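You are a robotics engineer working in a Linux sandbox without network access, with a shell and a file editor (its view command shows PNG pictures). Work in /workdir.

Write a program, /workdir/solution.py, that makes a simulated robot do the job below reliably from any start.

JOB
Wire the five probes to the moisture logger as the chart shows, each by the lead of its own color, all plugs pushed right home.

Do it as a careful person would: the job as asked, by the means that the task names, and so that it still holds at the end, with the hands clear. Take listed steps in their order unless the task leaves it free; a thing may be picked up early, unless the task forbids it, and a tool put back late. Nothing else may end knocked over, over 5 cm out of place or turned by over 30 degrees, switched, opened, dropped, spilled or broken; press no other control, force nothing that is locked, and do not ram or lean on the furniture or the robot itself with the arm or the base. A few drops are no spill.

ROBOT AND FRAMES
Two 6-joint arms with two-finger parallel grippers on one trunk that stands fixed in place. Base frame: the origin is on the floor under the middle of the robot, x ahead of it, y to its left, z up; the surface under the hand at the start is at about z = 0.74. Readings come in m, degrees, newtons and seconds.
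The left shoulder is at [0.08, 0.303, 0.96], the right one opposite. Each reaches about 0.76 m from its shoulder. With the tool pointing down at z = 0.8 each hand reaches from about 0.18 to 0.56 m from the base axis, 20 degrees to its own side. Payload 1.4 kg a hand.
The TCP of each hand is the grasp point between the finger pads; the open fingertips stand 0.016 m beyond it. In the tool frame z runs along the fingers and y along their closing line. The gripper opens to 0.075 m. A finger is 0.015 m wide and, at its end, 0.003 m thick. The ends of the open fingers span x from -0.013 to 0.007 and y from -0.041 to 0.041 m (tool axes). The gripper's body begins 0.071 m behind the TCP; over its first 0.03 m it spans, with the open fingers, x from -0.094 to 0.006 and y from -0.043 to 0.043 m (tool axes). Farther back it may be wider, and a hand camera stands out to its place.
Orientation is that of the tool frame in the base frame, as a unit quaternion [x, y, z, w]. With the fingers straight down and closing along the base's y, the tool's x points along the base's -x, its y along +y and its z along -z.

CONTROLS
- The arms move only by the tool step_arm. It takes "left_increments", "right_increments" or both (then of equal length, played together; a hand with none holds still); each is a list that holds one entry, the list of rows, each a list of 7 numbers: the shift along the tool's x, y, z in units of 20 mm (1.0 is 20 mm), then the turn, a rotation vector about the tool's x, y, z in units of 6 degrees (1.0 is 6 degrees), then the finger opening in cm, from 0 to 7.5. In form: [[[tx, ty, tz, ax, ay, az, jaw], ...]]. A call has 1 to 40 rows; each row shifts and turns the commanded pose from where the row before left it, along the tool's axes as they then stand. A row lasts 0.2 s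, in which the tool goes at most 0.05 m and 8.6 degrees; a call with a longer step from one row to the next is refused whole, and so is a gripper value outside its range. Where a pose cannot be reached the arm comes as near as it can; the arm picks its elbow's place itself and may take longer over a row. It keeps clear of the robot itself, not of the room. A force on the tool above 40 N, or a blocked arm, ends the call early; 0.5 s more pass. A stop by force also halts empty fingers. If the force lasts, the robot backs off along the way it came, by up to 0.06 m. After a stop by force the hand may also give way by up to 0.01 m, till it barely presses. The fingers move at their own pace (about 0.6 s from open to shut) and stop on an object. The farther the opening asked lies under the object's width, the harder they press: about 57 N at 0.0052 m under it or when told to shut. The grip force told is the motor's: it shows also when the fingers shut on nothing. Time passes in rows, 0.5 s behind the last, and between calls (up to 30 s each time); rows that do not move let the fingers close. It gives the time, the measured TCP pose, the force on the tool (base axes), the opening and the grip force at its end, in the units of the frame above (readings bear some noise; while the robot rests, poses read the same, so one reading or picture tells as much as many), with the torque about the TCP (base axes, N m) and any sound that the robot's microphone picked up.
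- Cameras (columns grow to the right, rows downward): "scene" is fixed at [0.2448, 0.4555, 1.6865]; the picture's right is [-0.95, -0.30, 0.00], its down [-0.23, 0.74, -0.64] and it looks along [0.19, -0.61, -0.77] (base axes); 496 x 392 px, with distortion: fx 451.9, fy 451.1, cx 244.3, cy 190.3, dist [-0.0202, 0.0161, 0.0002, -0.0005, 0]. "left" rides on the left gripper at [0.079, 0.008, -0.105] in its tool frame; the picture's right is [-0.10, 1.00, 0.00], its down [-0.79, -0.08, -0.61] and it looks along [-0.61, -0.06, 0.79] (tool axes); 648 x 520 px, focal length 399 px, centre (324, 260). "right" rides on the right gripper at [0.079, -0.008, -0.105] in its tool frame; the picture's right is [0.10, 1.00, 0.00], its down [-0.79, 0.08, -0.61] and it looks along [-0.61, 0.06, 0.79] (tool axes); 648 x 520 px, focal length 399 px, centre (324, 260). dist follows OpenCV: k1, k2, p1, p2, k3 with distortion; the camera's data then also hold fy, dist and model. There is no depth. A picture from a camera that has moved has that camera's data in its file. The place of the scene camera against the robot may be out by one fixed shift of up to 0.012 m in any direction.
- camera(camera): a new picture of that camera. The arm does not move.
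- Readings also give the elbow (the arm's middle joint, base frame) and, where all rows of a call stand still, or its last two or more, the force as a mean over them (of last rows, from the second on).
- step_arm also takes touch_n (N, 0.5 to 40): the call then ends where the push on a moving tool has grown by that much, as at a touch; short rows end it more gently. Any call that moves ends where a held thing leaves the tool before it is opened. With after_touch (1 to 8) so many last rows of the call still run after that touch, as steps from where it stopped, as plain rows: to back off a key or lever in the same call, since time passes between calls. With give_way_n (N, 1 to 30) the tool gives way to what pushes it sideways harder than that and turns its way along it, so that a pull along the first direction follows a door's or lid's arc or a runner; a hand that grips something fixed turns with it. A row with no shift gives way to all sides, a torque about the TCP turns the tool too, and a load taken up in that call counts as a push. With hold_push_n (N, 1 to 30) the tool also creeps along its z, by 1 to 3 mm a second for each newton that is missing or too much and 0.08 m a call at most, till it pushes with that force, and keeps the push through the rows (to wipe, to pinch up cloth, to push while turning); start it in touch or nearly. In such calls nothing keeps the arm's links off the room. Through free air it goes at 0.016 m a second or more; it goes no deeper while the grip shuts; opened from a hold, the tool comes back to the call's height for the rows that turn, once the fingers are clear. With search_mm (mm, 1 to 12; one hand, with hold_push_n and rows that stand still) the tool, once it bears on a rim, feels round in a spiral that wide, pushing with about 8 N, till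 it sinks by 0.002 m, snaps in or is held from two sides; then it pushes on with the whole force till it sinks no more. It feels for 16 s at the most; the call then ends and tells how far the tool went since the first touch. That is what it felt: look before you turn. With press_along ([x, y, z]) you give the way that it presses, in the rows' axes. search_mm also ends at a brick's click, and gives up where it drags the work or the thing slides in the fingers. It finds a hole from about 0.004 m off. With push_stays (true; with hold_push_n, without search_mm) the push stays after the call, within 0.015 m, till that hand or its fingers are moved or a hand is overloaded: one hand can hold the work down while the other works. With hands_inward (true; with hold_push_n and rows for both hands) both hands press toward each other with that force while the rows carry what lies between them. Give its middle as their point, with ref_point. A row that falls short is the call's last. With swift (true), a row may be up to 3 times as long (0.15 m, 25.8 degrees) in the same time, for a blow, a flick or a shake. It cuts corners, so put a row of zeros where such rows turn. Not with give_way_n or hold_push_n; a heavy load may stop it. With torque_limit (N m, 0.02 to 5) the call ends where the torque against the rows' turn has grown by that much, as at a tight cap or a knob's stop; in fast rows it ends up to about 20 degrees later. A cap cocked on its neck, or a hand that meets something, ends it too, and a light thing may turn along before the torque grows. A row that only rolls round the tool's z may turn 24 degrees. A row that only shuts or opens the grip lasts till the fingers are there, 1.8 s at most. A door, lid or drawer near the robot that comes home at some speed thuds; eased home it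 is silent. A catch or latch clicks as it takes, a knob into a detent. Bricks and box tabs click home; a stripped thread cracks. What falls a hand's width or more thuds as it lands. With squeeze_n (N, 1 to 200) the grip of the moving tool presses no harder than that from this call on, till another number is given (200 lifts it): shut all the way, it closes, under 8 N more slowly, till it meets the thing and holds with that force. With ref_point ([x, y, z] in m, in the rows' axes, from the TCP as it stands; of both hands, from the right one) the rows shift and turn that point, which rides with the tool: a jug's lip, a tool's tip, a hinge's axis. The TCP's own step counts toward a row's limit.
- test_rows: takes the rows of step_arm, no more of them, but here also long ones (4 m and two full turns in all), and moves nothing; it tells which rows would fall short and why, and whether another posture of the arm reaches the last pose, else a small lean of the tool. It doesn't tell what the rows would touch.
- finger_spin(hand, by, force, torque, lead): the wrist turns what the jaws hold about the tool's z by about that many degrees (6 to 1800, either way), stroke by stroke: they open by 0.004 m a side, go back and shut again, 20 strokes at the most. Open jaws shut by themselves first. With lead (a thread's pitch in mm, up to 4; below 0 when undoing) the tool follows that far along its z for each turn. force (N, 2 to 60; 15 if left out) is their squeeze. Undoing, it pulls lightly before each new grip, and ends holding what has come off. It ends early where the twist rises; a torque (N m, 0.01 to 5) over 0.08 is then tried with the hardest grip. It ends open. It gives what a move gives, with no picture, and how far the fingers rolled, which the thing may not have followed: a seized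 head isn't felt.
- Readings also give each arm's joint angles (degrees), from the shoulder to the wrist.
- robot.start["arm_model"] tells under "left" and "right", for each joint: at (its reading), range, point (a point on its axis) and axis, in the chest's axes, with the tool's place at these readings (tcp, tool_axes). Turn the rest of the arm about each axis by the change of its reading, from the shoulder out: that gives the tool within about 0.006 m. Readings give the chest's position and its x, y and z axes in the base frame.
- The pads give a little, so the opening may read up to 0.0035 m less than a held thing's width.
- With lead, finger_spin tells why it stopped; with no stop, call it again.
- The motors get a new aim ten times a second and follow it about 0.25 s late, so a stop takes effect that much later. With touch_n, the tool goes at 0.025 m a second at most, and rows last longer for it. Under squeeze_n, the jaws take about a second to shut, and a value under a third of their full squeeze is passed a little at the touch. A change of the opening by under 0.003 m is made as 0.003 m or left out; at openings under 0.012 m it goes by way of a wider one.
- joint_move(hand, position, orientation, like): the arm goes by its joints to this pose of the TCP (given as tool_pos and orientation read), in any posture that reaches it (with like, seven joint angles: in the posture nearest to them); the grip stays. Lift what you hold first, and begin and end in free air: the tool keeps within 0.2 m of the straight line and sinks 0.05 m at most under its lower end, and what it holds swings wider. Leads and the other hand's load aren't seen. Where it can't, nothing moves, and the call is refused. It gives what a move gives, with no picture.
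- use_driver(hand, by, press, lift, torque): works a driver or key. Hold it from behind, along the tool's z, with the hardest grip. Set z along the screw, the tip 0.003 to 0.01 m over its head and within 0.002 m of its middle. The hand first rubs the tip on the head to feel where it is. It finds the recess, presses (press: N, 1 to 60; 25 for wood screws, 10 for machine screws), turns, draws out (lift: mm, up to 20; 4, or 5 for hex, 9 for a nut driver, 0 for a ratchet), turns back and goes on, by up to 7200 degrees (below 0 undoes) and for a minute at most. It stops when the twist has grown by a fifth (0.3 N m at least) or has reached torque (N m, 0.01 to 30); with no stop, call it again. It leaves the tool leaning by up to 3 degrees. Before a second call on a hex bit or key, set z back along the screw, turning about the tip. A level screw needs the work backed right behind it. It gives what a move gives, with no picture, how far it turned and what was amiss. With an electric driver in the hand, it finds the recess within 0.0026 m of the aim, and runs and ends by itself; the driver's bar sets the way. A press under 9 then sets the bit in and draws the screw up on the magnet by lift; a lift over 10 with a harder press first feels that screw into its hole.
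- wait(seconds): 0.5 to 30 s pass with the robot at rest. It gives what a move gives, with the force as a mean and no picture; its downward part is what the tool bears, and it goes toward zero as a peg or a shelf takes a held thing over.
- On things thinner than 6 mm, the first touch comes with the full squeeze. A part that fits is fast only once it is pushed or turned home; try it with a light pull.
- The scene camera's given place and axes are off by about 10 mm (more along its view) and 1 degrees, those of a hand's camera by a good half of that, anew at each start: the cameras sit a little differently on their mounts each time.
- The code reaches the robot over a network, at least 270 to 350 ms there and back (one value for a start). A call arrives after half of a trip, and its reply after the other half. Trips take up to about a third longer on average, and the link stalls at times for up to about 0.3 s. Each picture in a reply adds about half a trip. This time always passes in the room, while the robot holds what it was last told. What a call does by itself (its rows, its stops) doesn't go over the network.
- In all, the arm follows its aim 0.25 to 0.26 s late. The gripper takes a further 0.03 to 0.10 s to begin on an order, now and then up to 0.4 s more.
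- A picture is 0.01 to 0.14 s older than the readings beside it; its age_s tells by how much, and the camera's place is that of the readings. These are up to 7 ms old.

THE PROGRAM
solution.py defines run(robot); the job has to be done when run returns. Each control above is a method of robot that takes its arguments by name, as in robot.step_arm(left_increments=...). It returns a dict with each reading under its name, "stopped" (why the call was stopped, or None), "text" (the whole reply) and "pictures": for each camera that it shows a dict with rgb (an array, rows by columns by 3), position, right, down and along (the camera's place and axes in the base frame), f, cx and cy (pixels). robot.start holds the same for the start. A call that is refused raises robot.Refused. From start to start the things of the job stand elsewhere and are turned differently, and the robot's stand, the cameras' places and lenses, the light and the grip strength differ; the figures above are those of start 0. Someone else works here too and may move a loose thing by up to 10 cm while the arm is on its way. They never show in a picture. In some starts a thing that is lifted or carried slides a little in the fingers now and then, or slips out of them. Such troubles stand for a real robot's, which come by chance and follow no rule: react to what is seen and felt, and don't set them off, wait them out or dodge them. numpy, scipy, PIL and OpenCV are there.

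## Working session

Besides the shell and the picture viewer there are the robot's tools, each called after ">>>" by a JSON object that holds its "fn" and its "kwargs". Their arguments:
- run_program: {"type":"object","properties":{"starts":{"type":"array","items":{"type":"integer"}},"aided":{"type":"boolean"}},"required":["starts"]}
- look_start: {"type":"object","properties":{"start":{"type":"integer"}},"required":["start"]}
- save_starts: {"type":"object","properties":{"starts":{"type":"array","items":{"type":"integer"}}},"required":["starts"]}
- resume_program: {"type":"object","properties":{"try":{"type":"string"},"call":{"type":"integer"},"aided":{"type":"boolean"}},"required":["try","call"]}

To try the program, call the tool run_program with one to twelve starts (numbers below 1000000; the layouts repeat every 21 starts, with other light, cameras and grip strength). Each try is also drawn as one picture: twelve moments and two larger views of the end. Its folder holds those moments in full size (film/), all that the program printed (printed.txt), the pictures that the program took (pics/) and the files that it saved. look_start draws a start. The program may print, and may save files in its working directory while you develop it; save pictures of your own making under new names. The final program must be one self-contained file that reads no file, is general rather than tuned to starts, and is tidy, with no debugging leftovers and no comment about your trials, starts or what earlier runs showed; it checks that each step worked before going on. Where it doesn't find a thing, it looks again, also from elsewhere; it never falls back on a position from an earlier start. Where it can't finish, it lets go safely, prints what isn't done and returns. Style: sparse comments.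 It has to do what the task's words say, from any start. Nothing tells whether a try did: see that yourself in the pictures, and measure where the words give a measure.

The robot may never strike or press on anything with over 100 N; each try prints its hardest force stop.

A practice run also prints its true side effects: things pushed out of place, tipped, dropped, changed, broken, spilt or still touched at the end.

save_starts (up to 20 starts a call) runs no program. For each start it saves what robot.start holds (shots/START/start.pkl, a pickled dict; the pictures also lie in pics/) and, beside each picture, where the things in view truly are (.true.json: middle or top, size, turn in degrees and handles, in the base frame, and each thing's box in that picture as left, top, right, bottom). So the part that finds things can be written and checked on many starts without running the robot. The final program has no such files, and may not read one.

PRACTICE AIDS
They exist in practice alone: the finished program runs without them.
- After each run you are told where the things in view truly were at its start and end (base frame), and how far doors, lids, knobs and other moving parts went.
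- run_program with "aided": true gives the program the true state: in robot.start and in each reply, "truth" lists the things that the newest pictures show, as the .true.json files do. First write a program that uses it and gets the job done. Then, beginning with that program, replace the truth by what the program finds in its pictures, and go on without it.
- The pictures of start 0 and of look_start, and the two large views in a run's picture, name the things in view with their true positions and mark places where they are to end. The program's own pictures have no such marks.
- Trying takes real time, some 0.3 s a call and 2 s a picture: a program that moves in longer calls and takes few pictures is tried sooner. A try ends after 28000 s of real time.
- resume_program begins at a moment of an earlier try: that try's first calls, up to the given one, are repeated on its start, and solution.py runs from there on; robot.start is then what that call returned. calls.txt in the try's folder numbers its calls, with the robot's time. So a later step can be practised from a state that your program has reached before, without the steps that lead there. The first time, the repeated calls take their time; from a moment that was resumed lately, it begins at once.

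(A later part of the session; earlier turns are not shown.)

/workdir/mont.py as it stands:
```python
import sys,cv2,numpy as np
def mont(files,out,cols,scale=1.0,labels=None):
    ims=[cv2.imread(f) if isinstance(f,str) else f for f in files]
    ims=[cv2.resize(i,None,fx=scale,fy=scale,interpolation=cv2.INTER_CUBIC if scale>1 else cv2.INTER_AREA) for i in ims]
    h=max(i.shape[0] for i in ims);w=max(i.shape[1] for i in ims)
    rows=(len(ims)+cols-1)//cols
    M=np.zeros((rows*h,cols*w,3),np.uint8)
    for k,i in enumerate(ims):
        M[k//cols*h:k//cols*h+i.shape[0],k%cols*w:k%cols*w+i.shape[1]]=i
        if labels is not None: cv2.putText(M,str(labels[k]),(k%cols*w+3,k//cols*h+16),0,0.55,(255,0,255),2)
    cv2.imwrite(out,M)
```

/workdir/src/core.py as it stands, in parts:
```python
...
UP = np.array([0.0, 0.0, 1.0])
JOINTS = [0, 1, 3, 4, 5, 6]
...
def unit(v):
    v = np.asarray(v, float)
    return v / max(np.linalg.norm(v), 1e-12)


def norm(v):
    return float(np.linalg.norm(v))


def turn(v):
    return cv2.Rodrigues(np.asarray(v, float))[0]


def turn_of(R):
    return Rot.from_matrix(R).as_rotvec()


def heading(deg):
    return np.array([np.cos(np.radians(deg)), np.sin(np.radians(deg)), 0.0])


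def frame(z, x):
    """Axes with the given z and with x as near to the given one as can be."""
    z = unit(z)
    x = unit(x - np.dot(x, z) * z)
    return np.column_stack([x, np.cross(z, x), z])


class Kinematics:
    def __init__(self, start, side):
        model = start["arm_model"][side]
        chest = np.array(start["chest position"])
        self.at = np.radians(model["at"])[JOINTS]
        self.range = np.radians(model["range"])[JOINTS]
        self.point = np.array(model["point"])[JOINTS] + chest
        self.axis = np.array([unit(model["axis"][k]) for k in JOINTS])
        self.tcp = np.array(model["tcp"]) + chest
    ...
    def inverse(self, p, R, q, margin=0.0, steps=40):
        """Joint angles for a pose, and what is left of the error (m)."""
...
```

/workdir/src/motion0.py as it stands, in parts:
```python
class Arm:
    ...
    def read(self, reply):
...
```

View /workdir/v/a.png

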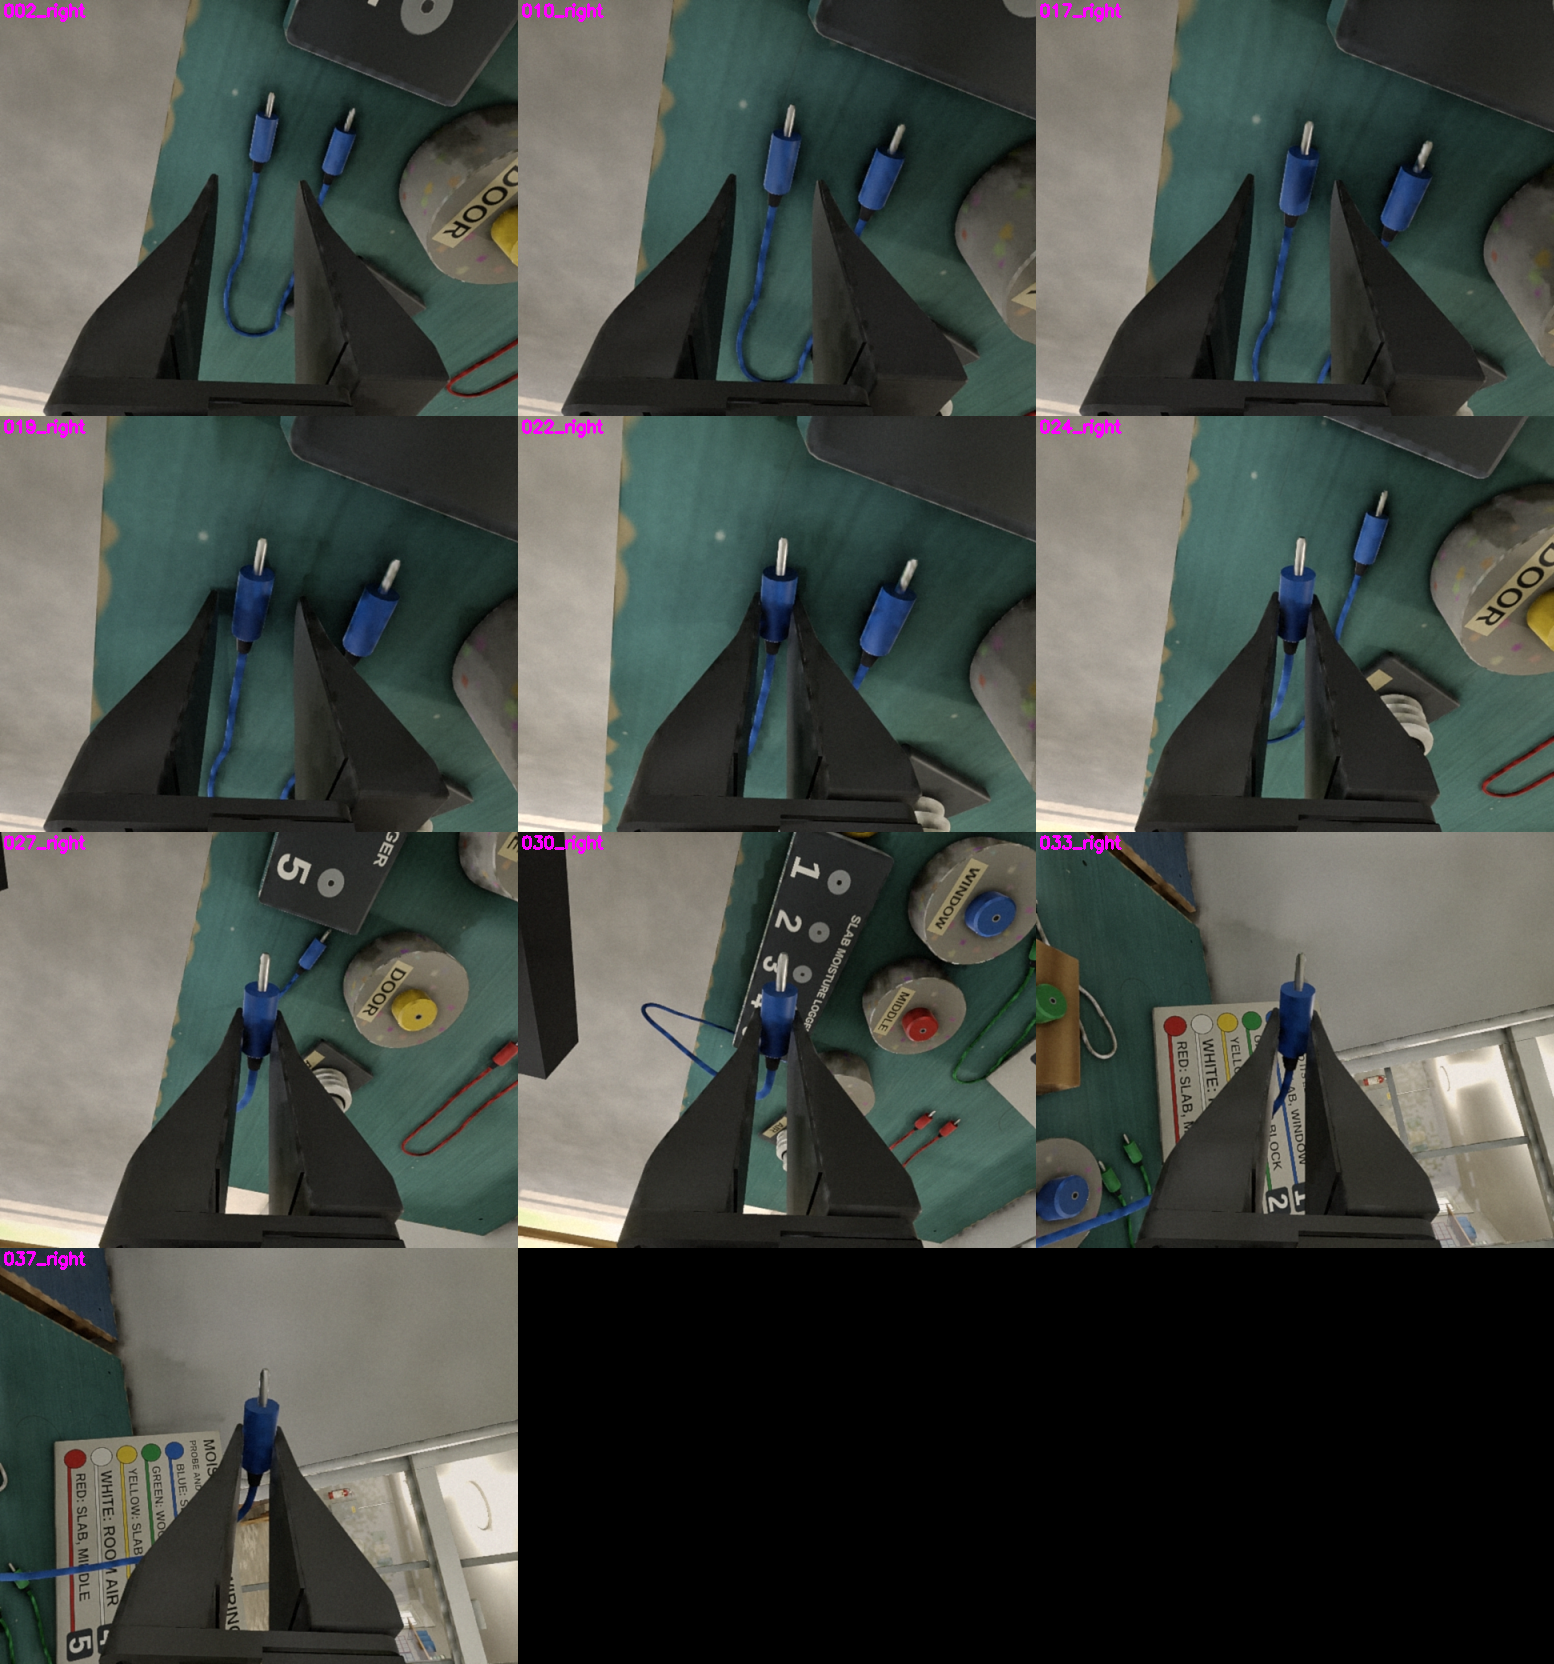

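View /workdir/v/b.png

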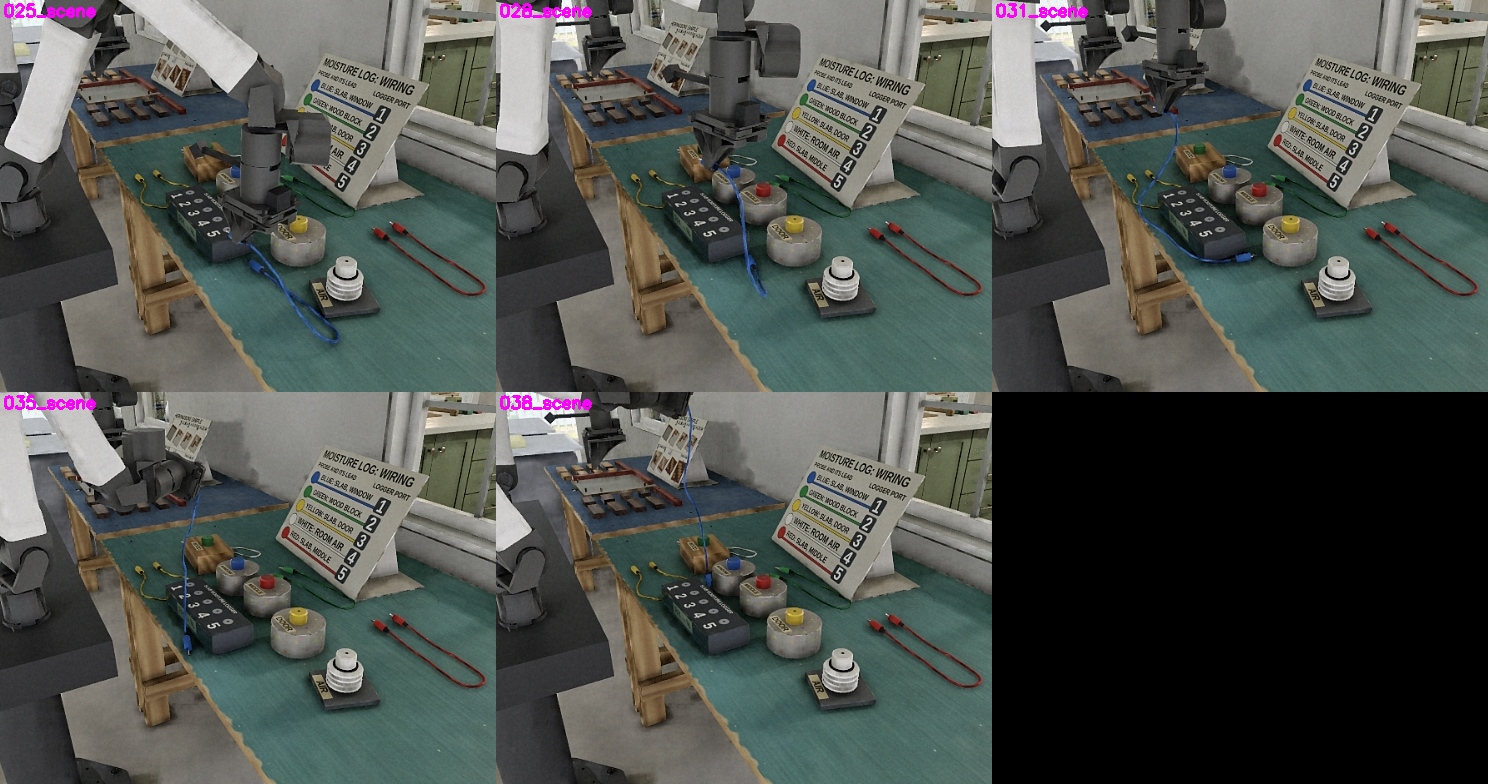

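```bash
cd /workdir; cat > hs.py <<'E'
exec(open('src/core.py').read())
import pickle,itertools,time
np.set_printoptions(precision=0,suppress=True,linewidth=200)
st=pickle.load(open('shots/0/start.pkl','rb'))
K={s:Kinematics(st,s) for s in ('left','right')}
def ik(s,p,R):
    k=K[s]; best=None
    z=R[:,2]
    w=p-0.165*z-0.044*R[:,0]
    az=np.arctan2(w[1]-k.point[0][1],w[0]-k.point[0][0])*k.axis[0][2]
    for j4 in (-0.5,1.0):
      for j6 in (-1.2,1.2):
        q,e=k.inverse(p,R,np.array([az,0.4,1.7,j4,1.57,j6]))
        if e<5e-4:
            m=np.degrees(np.minimum(q-k.range[:,0],k.range[:,1]-q)); m[4]-=15;m[2]-=10
            return q,m.min()
    return None,-99
for P in ([0.42,-0.06,0.9],[0.40,0.03,0.9]):
  P=np.array(P); res=[]
  for az in range(-20,121,20):
    for el in (-90,-75,-60,-45,-30,-15,0,15):
      zA=heading(az)*np.cos(np.radians(el))+UP*np.sin(np.radians(el))
      F=frame(zA,-heading(az)*1e-3-UP-0.5*heading(az))
      for roll in range(-120,121,15):
        RA=F@turn([0,0,np.radians(roll)])
        qa,ma=ik('right',P,RA)
        if ma<10: continue
        for sg in (1,-1):
          if (sg*RA[:,1])[2]>0.2 or (sg*RA[:,1])[1]>0.5: continue
          ms=[];qs=[]
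          for al in (100,55,15):
            u=np.cos(np.radians(al))*zA+np.sin(np.radians(al))*RA[:,0]
            q,m=ik('left',P+0.01*zA+0.022*u,frame(sg*RA[:,1],-u)); ms.append(m);qs.append(q)
            if m<0: break
          if min(ms)>0: res.append((min(ma,*ms),az,el,roll,sg,np.degrees(qa),np.degrees(qs[0]),np.degrees(qs[-1]),RA[:,0]*100,sg*RA[:,1]*100))
  res.sort(key=lambda r:-r[0]); print(P*100,len(res))
  for r in res[:8]: print(round(r[0]),*r[1:])
  print('cord-down ones')
  for r in [r for r in res if r[8][2]>20 or r[2]<=-45][:6]: print(round(r[0]),*r[1:])
E
time python3 hs.py
```

```text
[42. -6. 90.] 0
cord-down ones
[40.  3. 90.] 12
18 20 -30 -120 1 [ 60.  26. 126. -25. 124. -97.] [ 28.  45.  64.  66.  49. -42.] [19. 53. 63. 66. 49. 32.] [ 53. -73.  43.] [-24. -62. -75.]
17 40 -15 -105 1 [  54.   31.  142.  -67.  103. -101.] [ 34.  42.  64.  63.  72. -23.] [23. 40. 75. 58. 70. 52.] [ 67. -70.  25.] [ -3. -36. -93.]
17 40 -30 -105 1 [ 53.  20. 135. -34. 102. -98.] [ 29.  49.  55.  71.  57. -26.] [20. 48. 68. 65. 57. 48.] [ 72. -66.  22.] [-20. -51. -84.]
13 80 -15 -90 1 [  34.   27.  140.  -56.   46. -105.] [30. 48. 56. 71. 76. 11.] [23. 32. 87. 57. 75. 89.] [ 98. -17.  -0.] [ -4. -25. -97.]
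12 0 -15 -120 1 [ 65.  40. 116. -34. 151. -91.] [ 32.  42.  65.  68.  57. -62.] [24. 57. 47. 76. 57. 13.] [ 13. -87.  48.] [-22. -50. -84.]
11 20 -15 -120 1 [  61.   36.  132.  -59.  129. -107.] [ 32.  34.  79.  51.  61. -40.] [22. 41. 76. 52. 59. 34.] [ 42. -77.  48.] [ -4. -55. -84.]
8 20 -15 -105 1 [ 61.  34. 131. -56. 130. -92.] [ 35.  48.  53.  74.  69. -42.] [25. 53. 52. 75. 69. 32.] [ 39. -88.  25.] [-15. -33. -93.]
6 60 -30 -90 1 [ 45.  17. 137. -32.  77. -98.] [ 28.  58.  41.  82.  60. -12.] [19. 48. 69. 69. 61. 63.] [ 87. -50.  -0.] [-25. -43. -87.]
cord-down ones
18 20 -30 -120 1 [ 60.  26. 126. -25. 124. -97.] [ 28.  45.  64.  66.  49. -42.] [19. 53. 63. 66. 49. 32.] [ 53. -73.  43.] [-24. -62. -75.]
17 40 -15 -105 1 [  54.   31.  142.  -67.  103. -101.] [ 34.  42.  64.  63.  72. -23.] [23. 40. 75. 58. 70. 52.] [ 67. -70.  25.] [ -3. -36. -93.]
17 40 -30 -105 1 [ 53.  20. 135. -34. 102. -98.] [ 29.  49.  55.  71.  57. -26.] [20. 48. 68. 65. 57. 48.] [ 72. -66.  22.] [-20. -51. -84.]
12 0 -15 -120 1 [ 65.  40. 116. -34. 151. -91.] [ 32.  42.  65.  68.  57. -62.] [24. 57. 47. 76. 57. 13.] [ 13. -87.  48.] [-22. -50. -84.]
11 20 -15 -120 1 [  61.   36.  132.  -59.  129. -107.] [ 32.  34.  79.  51.  61. -40.] [22. 41. 76. 52. 59. 34.] [ 42. -77.  48.] [ -4. -55. -84.]
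8 20 -15 -105 1 [ 61.  34. 131. -56. 130. -92.] [ 35.  48.  53.  74.  69. -42.] [25. 53. 52. 75. 69. 32.] [ 39. -88.  25.] [-15. -33. -93.]
real	0m13.437s
user	0m12.841s
sys	0m0.219s
```

```bash
cd /workdir; python3 - <<'E'
s=open('src/core.py').read()
a=s.index("class Kinematics:")
s=s[:a]+'''def wrap(angle):
    return (angle + np.pi) % (2 * np.pi) - np.pi


def turns(axis, angles):
    return Rot.from_rotvec(np.multiply.outer(np.atleast_1d(angles), axis)).as_matrix()


class Kinematics:
    """A base yaw, three parallel pitch joints, a wrist yaw and a roll."""

    def __init__(self, start, side):
        model = start["arm_model"][side]
        chest = np.array(start["chest position"])
        self.at = np.radians(model["at"])[JOINTS]
        self.range = np.radians(model["range"])[JOINTS]
        self.point = np.array(model["point"])[JOINTS] + chest
        self.axis = np.array([unit(model["axis"][k]) for k in JOINTS])
        self.tcp = np.array(model["tcp"]) + chest
        self.axes = Rot.from_matrix(np.array(model["tool_axes"]).T).as_matrix()
        wrist = self.point[5] + self.axis[5] * np.dot(self.point[4] - self.point[5], self.axis[5])
        self.wrist = self.axes.T @ (wrist - self.tcp)
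        outward = np.cross(self.axis[1], UP)
        self.bearing = np.arctan2(outward[1], outward[0])
        chain = np.vstack([self.point[1:4], wrist]) - self.point[0]
        chain = chain @ outward - 1j * chain[:, 2]
        self.shoulder, self.links = chain[0], np.diff(chain)
        self.pitch = np.arctan2(-self.axes[2, 2], self.axes[:, 2] @ outward)
        self.yaw = np.arcsin(self.axes[:, 2] @ self.axis[1])
        self.yaw_sign = np.sign(np.cross(self.axis[4], self.axes[:, 2]) @ self.axis[1])

    def forward(self, q):
        """The tool's position and axes, and a point on each joint's axis."""
        R, t = np.eye(3), np.zeros(3)
        points = np.empty((6, 3))
        for i, d in enumerate(q - self.at):
            points[i] = R @ self.point[i] + t
            R = R @ turn(self.axis[i] * d)
            t = points[i] - R @ self.point[i]
        return R @ self.tcp + t, R @ self.axes, points

    def inverse(self, p, R):
        """Joint angles for one pose or many; NaN where the arm is too short."""
        single = np.ndim(R) == 2 and np.ndim(p) == 1
        R = np.reshape(R, (-1, 3, 3))
        w = p + R @ self.wrist - self.point[0]
        R = np.broadcast_to(R, (len(w), 3, 3))
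        z = R[:, :, 2]
        bearing = np.arctan2(w[:, 1], w[:, 0])
        c, s = np.cos(bearing), np.sin(bearing)
        pitch = wrap(np.arctan2(-z[:, 2], z[:, 0] * c + z[:, 1] * s) - self.pitch)
        upper, fore, last = self.links
        span = np.hypot(w[:, 0], w[:, 1]) - 1j * w[:, 2] - self.shoulder - last * np.exp(1j * pitch)
        cosine = (abs(span) ** 2 - abs(upper) ** 2 - abs(fore) ** 2) / (2 * abs(upper * fore))
        elbow = np.arccos(np.clip(cosine, -1, 1)) - np.angle(fore / upper)
        lift = np.angle(span / (upper + fore * np.exp(1j * elbow)))
        yaw = (np.arcsin(np.clip(z[:, 1] * c - z[:, 0] * s, -1, 1)) - self.yaw) * self.yaw_sign
        swivel = wrap(bearing - self.bearing)
        rest = (turns(UP, swivel) @ turns(self.axis[1], pitch) @ turns(self.axis[4], yaw)).transpose(0, 2, 1)
        roll = Rot.from_matrix(rest @ R @ self.axes.T).as_rotvec() @ self.axis[5]
        q = np.column_stack([swivel * self.axis[0, 2], lift, elbow, pitch - lift - elbow, yaw, roll])
        q = wrap(q + self.at)
        q[np.abs(cosine) > 1] = np.nan
        return q[0] if single else q

    def margin(self, q):
        """Degrees to the nearest joint stop; a straight elbow and a sideways wrist count as stops."""
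        room = np.degrees(np.minimum(q - self.range[:, 0], self.range[:, 1] - q)) - [0, 0, 10, 0, 12, 0]
        return np.nan_to_num(room, nan=-99).min(axis=-1)
'''
open('src/core.py','w').write(s)
E
cat > hs.py <<'E'
exec(open('src/core.py').read())
import pickle,itertools,time
np.set_printoptions(precision=0,suppress=True,linewidth=200)
st=pickle.load(open('shots/0/start.pkl','rb'))
K={s:Kinematics(st,s) for s in ('left','right')}
rng=np.random.default_rng(0)
for s,k in K.items():
    q=rng.uniform([-1,-.5,.3,-1.4,.4,-2],[1,1.4,2.6,1.4,2.7,2],(200,6))
    f=[k.forward(x) for x in q]
    q2=k.inverse(np.array([x[0] for x in f]),np.array([x[1] for x in f]))
    print(s,np.nanpercentile(np.abs(np.degrees(q2-q)).max(1),[50,80,100])*100,k.wrist*1000,np.abs(k.links)*1000)
def hand(g):
    P=[]
    for z in np.linspace(0.016,-0.056,13):
        x0=np.interp(-z,[-0.016,0.03,0.052],[-0.004,-0.042,-0.094]); th=np.interp(-z,[-0.016,0,0.056],[0.003,0.006,0.024])
        for x in np.linspace(x0,0.007,3+int((0.007-x0)/0.008)):
            t=0.003+(th-0.003)*(x-x0)/(0.007-x0)
            for sg in (1,-1):
                P+= [(x,sg*g/2,z),(x,sg*(g/2+t),z)]
    for x in np.linspace(-0.094,0.006,6):
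        for y in np.linspace(-0.045,0.045,6):
            for z in(-0.062,-0.08): P.append((x,y,z))
    for a in np.linspace(0,6.28,10):
        for z in np.linspace(-0.09,-0.22,8): P.append((-0.044+0.03*np.cos(a),0.03*np.sin(a),z))
    for x in np.linspace(-0.02,0.07,6): P.append((x,0,-0.112))
    for d in itertools.product((-.013,.013),repeat=3): P.append(np.array([0.085,0,-0.112])+d)
    return np.array(P)
from scipy.spatial import cKDTree
HA=hand(0.02);HB=hand(0.018);T=cKDTree(HA)
def rel(al,b,phi,var):
    u=np.array([np.sin(al),0,np.cos(al)])
    side=turn(u*phi)@np.array([0,1.,0])
    zB=side*np.sin(b)-u*np.cos(b)
    xB=var*(-u*np.sin(b)-side*np.cos(b))
    RB=frame(zB,xB)
    return np.array([0,0,0.008])+0.028*u-RB@np.array([0.001,0,0.008]),RB
N=6000
RA0=Rot.random(N,random_state=1).as_matrix()
for P in ([0.42,-0.12,0.95],[0.42,0.0,0.93]):
  P=np.array(P); res=[]
  RA=RA0[K['right'].margin(K['right'].inverse(P,RA0))>15]
  print(P*100,len(RA))
  for var in (1,-1):
   for b in (0,20,40,55,70,90):
    if var==-1 and b>60: continue
    for phi in range(0,360,30):
      als=np.radians([95,55,15])
      rl=[rel(al,np.radians(b),np.radians(phi),var) for al in als]
      cl=[T.query(HB@R.T+p)[0] for p,R in rl]
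      far=np.linalg.norm(HB,axis=1)>0.04
      if min(c[far].min() for c in cl)<0.018: continue
      for f in (0,0.5,1):
        m=np.full(len(RA),99.); low=np.full(len(RA),9.)
        for al,(p,R) in zip(als,rl):
            A=RA@turn([0,f*(als[0]-al),0]); B=A@R; pb=P+A@p
            m=np.minimum(m,K['right'].margin(K['right'].inverse(P,A))); m=np.minimum(m,K['left'].margin(K['left'].inverse(pb,B)))
            low=np.minimum(low,(pb[:,2,None]+B[:,2]@HB.T).min(1)); low=np.minimum(low,(P[2]+A[:,2]@HA.T).min(1))
        m[low<0.85]=-99
        i=m.argmax(); res.append((round(m[i]),var,b,phi,f,RA[i][:,2]*100,RA[i][:,0]*100,(RA[i]@rl[0][1])[:,2]*100,round(low[i],2)))
  res.sort(key=lambda r:-r[0])
  for var in (1,-1):
    for f in (0,0.5,1):
      for r in [r for r in res if r[1]==var and r[4]==f][:3]: print(*r)
E
time python3 hs.py
```

```text
left [    1.     2. 18006.] [ -44.   -0. -166.] [264. 252.  74.]
right [    1.     2. 20831.] [ -44.    0. -166.] [264. 252.  74.]
[ 42. -12.  95.] 482
14 1 20 60 0 [ 55.  82. -16.] [-73.  56.  39.] [ 94. -22. -26.] 0.88
6 1 40 60 0 [ 55.  82. -16.] [-73.  56.  39.] [99.  8. -9.] 0.88
4 1 55 30 0 [ 21.  81. -56.] [-16.  59.  79.] [ 86.  -0. -51.] 0.86
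10 1 90 0 0.5 [ -6.  44. -90.] [-0. 90. 44.] [100.   3.  -6.] 0.89
7 1 0 30 0.5 [ 74.  50. -45.] [-48.  86.  18.] [ 54. -81. -21.] 0.87
7 1 0 60 0.5 [ 74.  50. -45.] [-48.  86.  18.] [ 54. -81. -21.] 0.89
8 1 55 30 1 [ 40. -11. -91.] [-20.  96. -20.] [ 93. -38.  -5.] 0.88
8 1 70 30 1 [ 40. -11. -91.] [-20.  96. -20.] [ 99. -13.  -9.] 0.88
7 1 0 0 1 [ 45.  -5. -89.] [-24.  95. -18.] [ 28. -96.  10.] 0.87
27 -1 55 180 0 [ 45.  80. -39.] [-85.  25. -47.] [ 74. -54. -40.] 0.87
24 -1 40 150 0 [ 43.  77. -48.] [-88.  47.  -4.] [ 71. -29. -64.] 0.86
21 -1 40 180 0 [ 40.  86. -33.] [-89.  29. -34.] [ 84. -44. -33.] 0.86
26 -1 55 180 0.5 [ 65.  55. -52.] [-76.  55. -36.] [ 39. -80. -46.] 0.87
24 -1 40 150 0.5 [ 63.  43. -65.] [-66.  73. -16.] [ 51. -67. -55.] 0.85
13 -1 20 150 0.5 [ 37.  48. -80.] [-52.  81.  25.] [ 35. -72. -60.] 0.85
18 -1 55 180 1 [ 91.   1. -41.] [-27.  76. -59.] [ -5. -97. -25.] 0.87
16 -1 40 150 1 [ 91. -25. -32.] [ 16.  94. -29.] [  2. -91. -41.] 0.89
13 -1 20 150 1 [ 59. -13. -80.] [-23.  92. -32.] [ 13. -99.  -6.] 0.85
[42.  0. 93.] 558
7 1 90 180 0 [ 97. -12. -21.] [ -6.  73. -68.] [-24. -67. -70.] 0.88
2 1 90 300 0 [ 18.  96. -22.] [ 97. -21. -12.] [-31. -91. -28.] 0.89
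-7 1 70 150 0 [100.  -7.  -6.] [  4.  94. -33.] [ 42. -58. -70.] 0.88
7 1 90 180 0.5 [ 97. -12. -21.] [ -6.  73. -68.] [-24. -67. -70.] 0.88
3 1 70 180 0.5 [100.  -7.  -6.] [  4.  94. -33.] [ -6. -63. -77.] 0.89
2 1 90 300 0.5 [ 18.  96. -22.] [ 97. -21. -12.] [-31. -91. -28.] 0.89
7 1 90 180 1 [ 97. -12. -21.] [ -6.  73. -68.] [-24. -67. -70.] 0.88
6 1 40 210 1 [ 98.  -4. -20.] [  0.  99. -17.] [-36. -86. -35.] 0.86
5 1 70 210 1 [ 99.  11. -13.] [-15.  93. -34.] [-44. -69. -57.] 0.88
29 -1 55 180 0 [ 44.  87. -21.] [-83.  32. -45.] [ 77. -44. -46.] 0.87
24 -1 40 150 0 [ 27.  94. -23.] [-96.  28.   3.] [ 76.   4. -65.] 0.88
21 -1 55 210 0 [ 44.  87. -21.] [-83.  32. -45.] [ 58. -77. -27.] 0.87
27 -1 55 180 0.5 [ 68.  67. -29.] [-70.  50. -50.] [ 59. -70. -40.] 0.85
22 -1 40 150 0.5 [ 79.  53. -30.] [-56.  83.  -2.] [ 59. -51. -63.] 0.89
20 -1 40 180 0.5 [ 79.  55. -27.] [-53.  84.  13.] [ 27. -63. -73.] 0.87
23 -1 55 180 1 [ 95.  23. -22.] [-32.  74. -59.] [ 21. -93. -31.] 0.85
21 -1 40 150 1 [ 98.  -4. -21.] [ -2.  95. -32.] [ 28. -89. -36.] 0.87
17 -1 40 180 1 [ 98.  -4. -20.] [  0.  99. -17.] [ -7. -86. -50.] 0.88
real	0m10.230s
user	0m13.396s
sys	0m5.885s
```

```bash
cd /workdir; cat > m1.py <<'E'
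exec(open('src/core.py').read())
np.set_printoptions(precision=2,suppress=True,linewidth=200)
im=cv2.imread('runs/004_start0/pics/002_right.png'); g=cv2.cvtColor(im,cv2.COLOR_BGR2GRAY)
f=398.7
ports=np.array([(587,198),(493,180),(395,162),(294,142),(187,121)])/1.2
cs=[];el=[]
for p in ports:
    m=(g>90).astype(np.uint8); n,l,st,c=cv2.connectedComponentsWithStats(m); k=l[int(p[1])+10,int(p[0])]
    cn=max(cv2.findContours((l==k).astype(np.uint8),0,1)[0],key=len)[:,0]; el.append(cn)
corn=np.array([(694,102),(607,272),(129,186)])/1.2
def back(x,uv):
    R=turn(x[:3]); d=np.c_[(uv-[324,260])/f,np.ones(len(uv))]@R.T; return (x[3:6]+d*(-x[5]/d[:,2:]))[:,:2]
def res(x):
    r=[(back(x,corn)-[[-.0425,.12],[.0425,.12],[.0425,-.12]]).ravel()*5]
    for i,c in enumerate(el): r.append(np.linalg.norm(back(x,c)-[x[6],(2-i)*x[7]],axis=1)-x[8])
    return np.concatenate(r)*1000
import json
c=json.load(open('runs/004_start0/pics/002_right.json')); R=np.c_[c['right'],c['down'],c['along']]
s=least_squares(res,np.r_[turn_of(R),-0.066,-0.012,0.2,0.012,0.04,0.01]); print(s.x[3:]*1000,np.abs(s.fun).mean(),np.degrees(turn_of(turn(s.x[:3])@R.T)))
im=cv2.imread('runs/004_start0/pics/019_right.png')
from mont import mont
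mont([im[110:160,30:190],im[210:255,60:220]],'v/a.png',1,8)
E
python3 m1.py
```

```text
[-56.5  -15.48 218.96   7.09  46.39   9.58] 0.17894898857521216 [-0.26  3.47  5.08]
```

View /workdir/v/a.png

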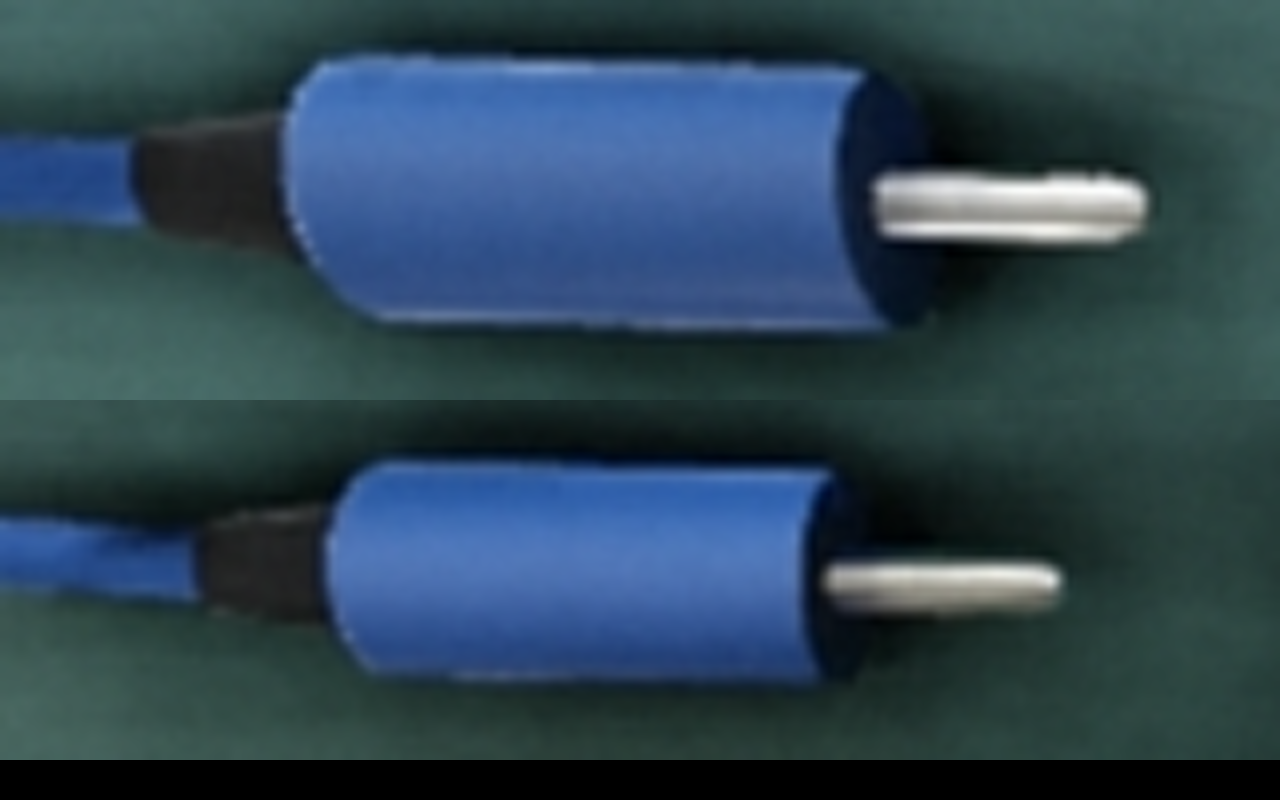

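```bash
cd /workdir && ls && ls runs && cat src/core.py && cat src/motion0.py && cat src/dbg.py
```

```text
e1.py
e2.py
e3.py
ecommon.py
hs.py
kin.py
m1.py
mont.py
pics
runs
sh.py
shots
solution.py
src
start0
tr.py
v
003_start0
004_start0
005_start0
005_start4
006_start21
import cv2
import numpy as np
from scipy.optimize import least_squares
from scipy.spatial.transform import Rotation as Rot

UP = np.array([0.0, 0.0, 1.0])
JOINTS = [0, 1, 3, 4, 5, 6]
FRICTION_LAG = np.radians([0.3, 1.0, 0.7, 0.65, 0.6, 0.45])


def unit(v):
    v = np.asarray(v, float)
    return v / max(np.linalg.norm(v), 1e-12)


def norm(v):
    return float(np.linalg.norm(v))


def turn(v):
    return cv2.Rodrigues(np.asarray(v, float))[0]


def turn_of(R):
    return Rot.from_matrix(R).as_rotvec()


def heading(deg):
    return np.array([np.cos(np.radians(deg)), np.sin(np.radians(deg)), 0.0])


def frame(z, x):
    """Axes with the given z and with x as near to the given one as can be."""
    z = unit(z)
    x = unit(x - np.dot(x, z) * z)
    return np.column_stack([x, np.cross(z, x), z])


def wrap(angle):
    return (angle + np.pi) % (2 * np.pi) - np.pi


def turns(axis, angles):
    return Rot.from_rotvec(np.multiply.outer(np.atleast_1d(angles), axis)).as_matrix()


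class Kinematics:
    """A base yaw, three parallel pitch joints, a wrist yaw and a roll."""

    def __init__(self, start, side):
        model = start["arm_model"][side]
        chest = np.array(start["chest position"])
        self.at = np.radians(model["at"])[JOINTS]
        self.range = np.radians(model["range"])[JOINTS]
        self.point = np.array(model["point"])[JOINTS] + chest
        self.axis = np.array([unit(model["axis"][k]) for k in JOINTS])
        self.tcp = np.array(model["tcp"]) + chest
        self.axes = Rot.from_matrix(np.array(model["tool_axes"]).T).as_matrix()
        wrist = self.point[5] + self.axis[5] * np.dot(self.point[4] - self.point[5], self.axis[5])
        self.wrist = self.axes.T @ (wrist - self.tcp)
        outward = np.cross(self.axis[1], UP)
        self.bearing = np.arctan2(outward[1], outward[0])
        chain = np.vstack([self.point[1:4], wrist]) - self.point[0]
        chain = chain @ outward - 1j * chain[:, 2]
        self.shoulder, self.links = chain[0], np.diff(chain)
        self.pitch = np.arctan2(-self.axes[2, 2], self.axes[:, 2] @ outward)
        self.yaw = np.arcsin(self.axes[:, 2] @ self.axis[1])
        self.yaw_sign = np.sign(np.cross(self.axis[4], self.axes[:, 2]) @ self.axis[1])

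    def forward(self, q):
        """The tool's position and axes, and a point on each joint's axis."""
        R, t = np.eye(3), np.zeros(3)
        points = np.empty((6, 3))
        for i, d in enumerate(q - self.at):
            points[i] = R @ self.point[i] + t
            R = R @ turn(self.axis[i] * d)
            t = points[i] - R @ self.point[i]
        return R @ self.tcp + t, R @ self.axes, points

    def inverse(self, p, R):
        """Joint angles for one pose or many; NaN where the arm is too short."""
        single = np.ndim(R) == 2 and np.ndim(p) == 1
        R = np.reshape(R, (-1, 3, 3))
        w = p + R @ self.wrist - self.point[0]
        R = np.broadcast_to(R, (len(w), 3, 3))
        z = R[:, :, 2]
        bearing = np.arctan2(w[:, 1], w[:, 0])
        c, s = np.cos(bearing), np.sin(bearing)
        pitch = wrap(np.arctan2(-z[:, 2], z[:, 0] * c + z[:, 1] * s) - self.pitch)
        upper, fore, last = self.links
        span = np.hypot(w[:, 0], w[:, 1]) - 1j * w[:, 2] - self.shoulder - last * np.exp(1j * pitch)
        cosine = (abs(span) ** 2 - abs(upper) ** 2 - abs(fore) ** 2) / (2 * abs(upper * fore))
        elbow = np.arccos(np.clip(cosine, -1, 1)) - np.angle(fore / upper)
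        lift = np.angle(span / (upper + fore * np.exp(1j * elbow)))
        yaw = (np.arcsin(np.clip(z[:, 1] * c - z[:, 0] * s, -1, 1)) - self.yaw) * self.yaw_sign
        swivel = wrap(bearing - self.bearing)
        rest = (turns(UP, swivel) @ turns(self.axis[1], pitch) @ turns(self.axis[4], yaw)).transpose(0, 2, 1)
        roll = Rot.from_matrix(rest @ R @ self.axes.T).as_rotvec() @ self.axis[5]
        q = np.column_stack([swivel * self.axis[0, 2], lift, elbow, pitch - lift - elbow, yaw, roll])
        q = wrap(q + self.at)
        q[np.abs(cosine) > 1] = np.nan
        return q[0] if single else q

    def margin(self, q):
        """Degrees to the nearest joint stop; a straight elbow and a sideways wrist count as stops."""
        room = np.degrees(np.minimum(q - self.range[:, 0], self.range[:, 1] - q)) - [0, 0, 10, 0, 12, 0]
        return np.nan_to_num(room, nan=-99).min(axis=-1)


class Arm:
    def __init__(self, robot, side):
        self.robot, self.side = robot, side
        self.kin = Kinematics(robot.start, side)
        self.lag = FRICTION_LAG.copy()
        self.read(robot.start)
        self.aim = (self.p, self.R)
        self.jaw = 7.5

    def read(self, reply):
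        s = self.side
        self.p = np.array(reply[s + "_tool_pos"])
        self.R = Rot.from_quat(reply[s + "_orientation"]).as_matrix()
        self.q = self.kin.inverse(self.p, self.R, np.radians(reply[s + "_joint angles"])[JOINTS])[0]
        self.opening = reply[s + "_opening"]
        self.force = np.array(reply.get(s + "_mean force", reply[s + "_ft_force"]))
        self.reply = reply

    def line(self, p, R, step=0.03, angle=6.0, start=None):
        p0, R0 = start or self.aim
        rv = turn_of(R0.T @ R)
        n = int(np.ceil(max(norm(p - p0) / step, np.degrees(norm(rv)) / angle, 1)))
        return [(p0 + (p - p0) * k / n, R0 @ turn(rv * k / n)) for k in range(1, n + 1)]

    def rows(self, poses):
        rows, (p0, R0) = [], self.aim
        for p, R in poses:
            rows.append([float(v) for v in (*(R0.T @ (p - p0) / 0.02), *(np.degrees(turn_of(R0.T @ R)) / 6), self.jaw)])
            p0, R0 = p, R
        return rows

    def play(self, poses, rest=0, **options):
        poses = list(poses) or [self.aim]
        poses += poses[-1:] * rest
        for k in range(0, len(poses), 40):
            part = poses[k:k + 40]
            reply = self.robot.step_arm(**{self.side + "_increments": [self.rows(part)]}, **options)
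            self.read(reply)
            extra=[l for l in reply['text'].split('\n') if not any(w in l[:24] for w in ('t:','_tool_pos','_orientation','_ft_','_opening','_finger','_joint','_elbow','chest','_mean','joints allow'))]
            log(self.side,'t',reply['t'],'p',1000*self.p,'lag',1000*(part[-1][0]-self.p),'F',self.force,'open',self.opening,extra)
            if reply["stopped"] or "out of reach" in reply["text"]:
                track = [self.aim] + part
                fine=[(a[0]+(b[0]-a[0])*u,a[1]) for a,b in zip(track,track[1:]) for u in np.linspace(0,1,21)]
                self.aim = min(fine, key=lambda a: norm(a[0]-self.p))
                return False
            self.aim = part[-1]
        return True

    def leading(self, q, q_from):
        """The command that brings the joints to q in spite of their friction."""
        now = self.kin.inverse(*self.aim, self.q)[0]
        d = q - q_from
        moving = np.abs(q - self.q) > np.radians(0.06)
        lead = np.where(moving, q + np.sign(d) * self.lag, now)
        return self.kin.forward(lead)[:2]

    def move(self, p, R, tolerance=None, step=0.03, rest=2):
        p=np.array(p,float)
        q, near = self.q, self.q
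        for pose in self.line(p, R, 0.02, 5, (self.p, self.R)):
            near = q
            q, error = self.kin.inverse(*pose, q)
        if error>1e-3: log('UNREACHABLE',p,error)
        self.play(self.line(*self.leading(q, near), step), rest)
        for _ in range(4 if tolerance else 0):
            log('   off',1000*(self.p-p),np.degrees(self.q-q))
            if norm(self.p - p) < tolerance: break
            now = self.kin.inverse(*self.aim, self.q)[0]
            e = q - self.q
            same = np.sign(e) * (now - self.q) > 0.6 * self.lag
            lead = np.where(same, now + e, np.where(np.abs(e) > np.radians(0.06), q + np.sign(e) * 0.85 * self.lag, now))
            self.play(self.line(*self.kin.forward(lead)[:2]), 1)

    def swing(self, q):
        q0 = self.kin.inverse(*self.aim, self.q)[0]
        q = q + np.sign(q-self.q)*self.lag
        path=[self.kin.forward(q0+(q-q0)*u)[:2] for u in np.linspace(0,1,21)]
        n=int(np.ceil(20*max(max(norm(a[0]-b[0])/0.035,np.degrees(norm(turn_of(a[1].T@b[1])))/7) for a,b in zip(path,path[1:]))))+1
        self.play([self.kin.forward(q0+(q-q0)*k/n)[:2] for k in range(1,n+1)],3)

    def grip(self, jaw, **k):
        self.jaw = jaw
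        self.play([self.aim],**k)

    def look(self, name=None):
        r=self.robot.camera(camera=name or self.side)
        log('pic',r['taken'] if 'taken' in r else '', [(t['name'],t['centre'],t.get('tilt')) for t in r.get('truth',[]) if WATCH in t['name'] and 'plug' in t['name']])
        return r

np.set_printoptions(precision=1,suppress=True,linewidth=200)
_LOG=open('log.txt','w')
WATCH='blue'
def log(*a):
    print(*a,file=_LOG,flush=True)
```

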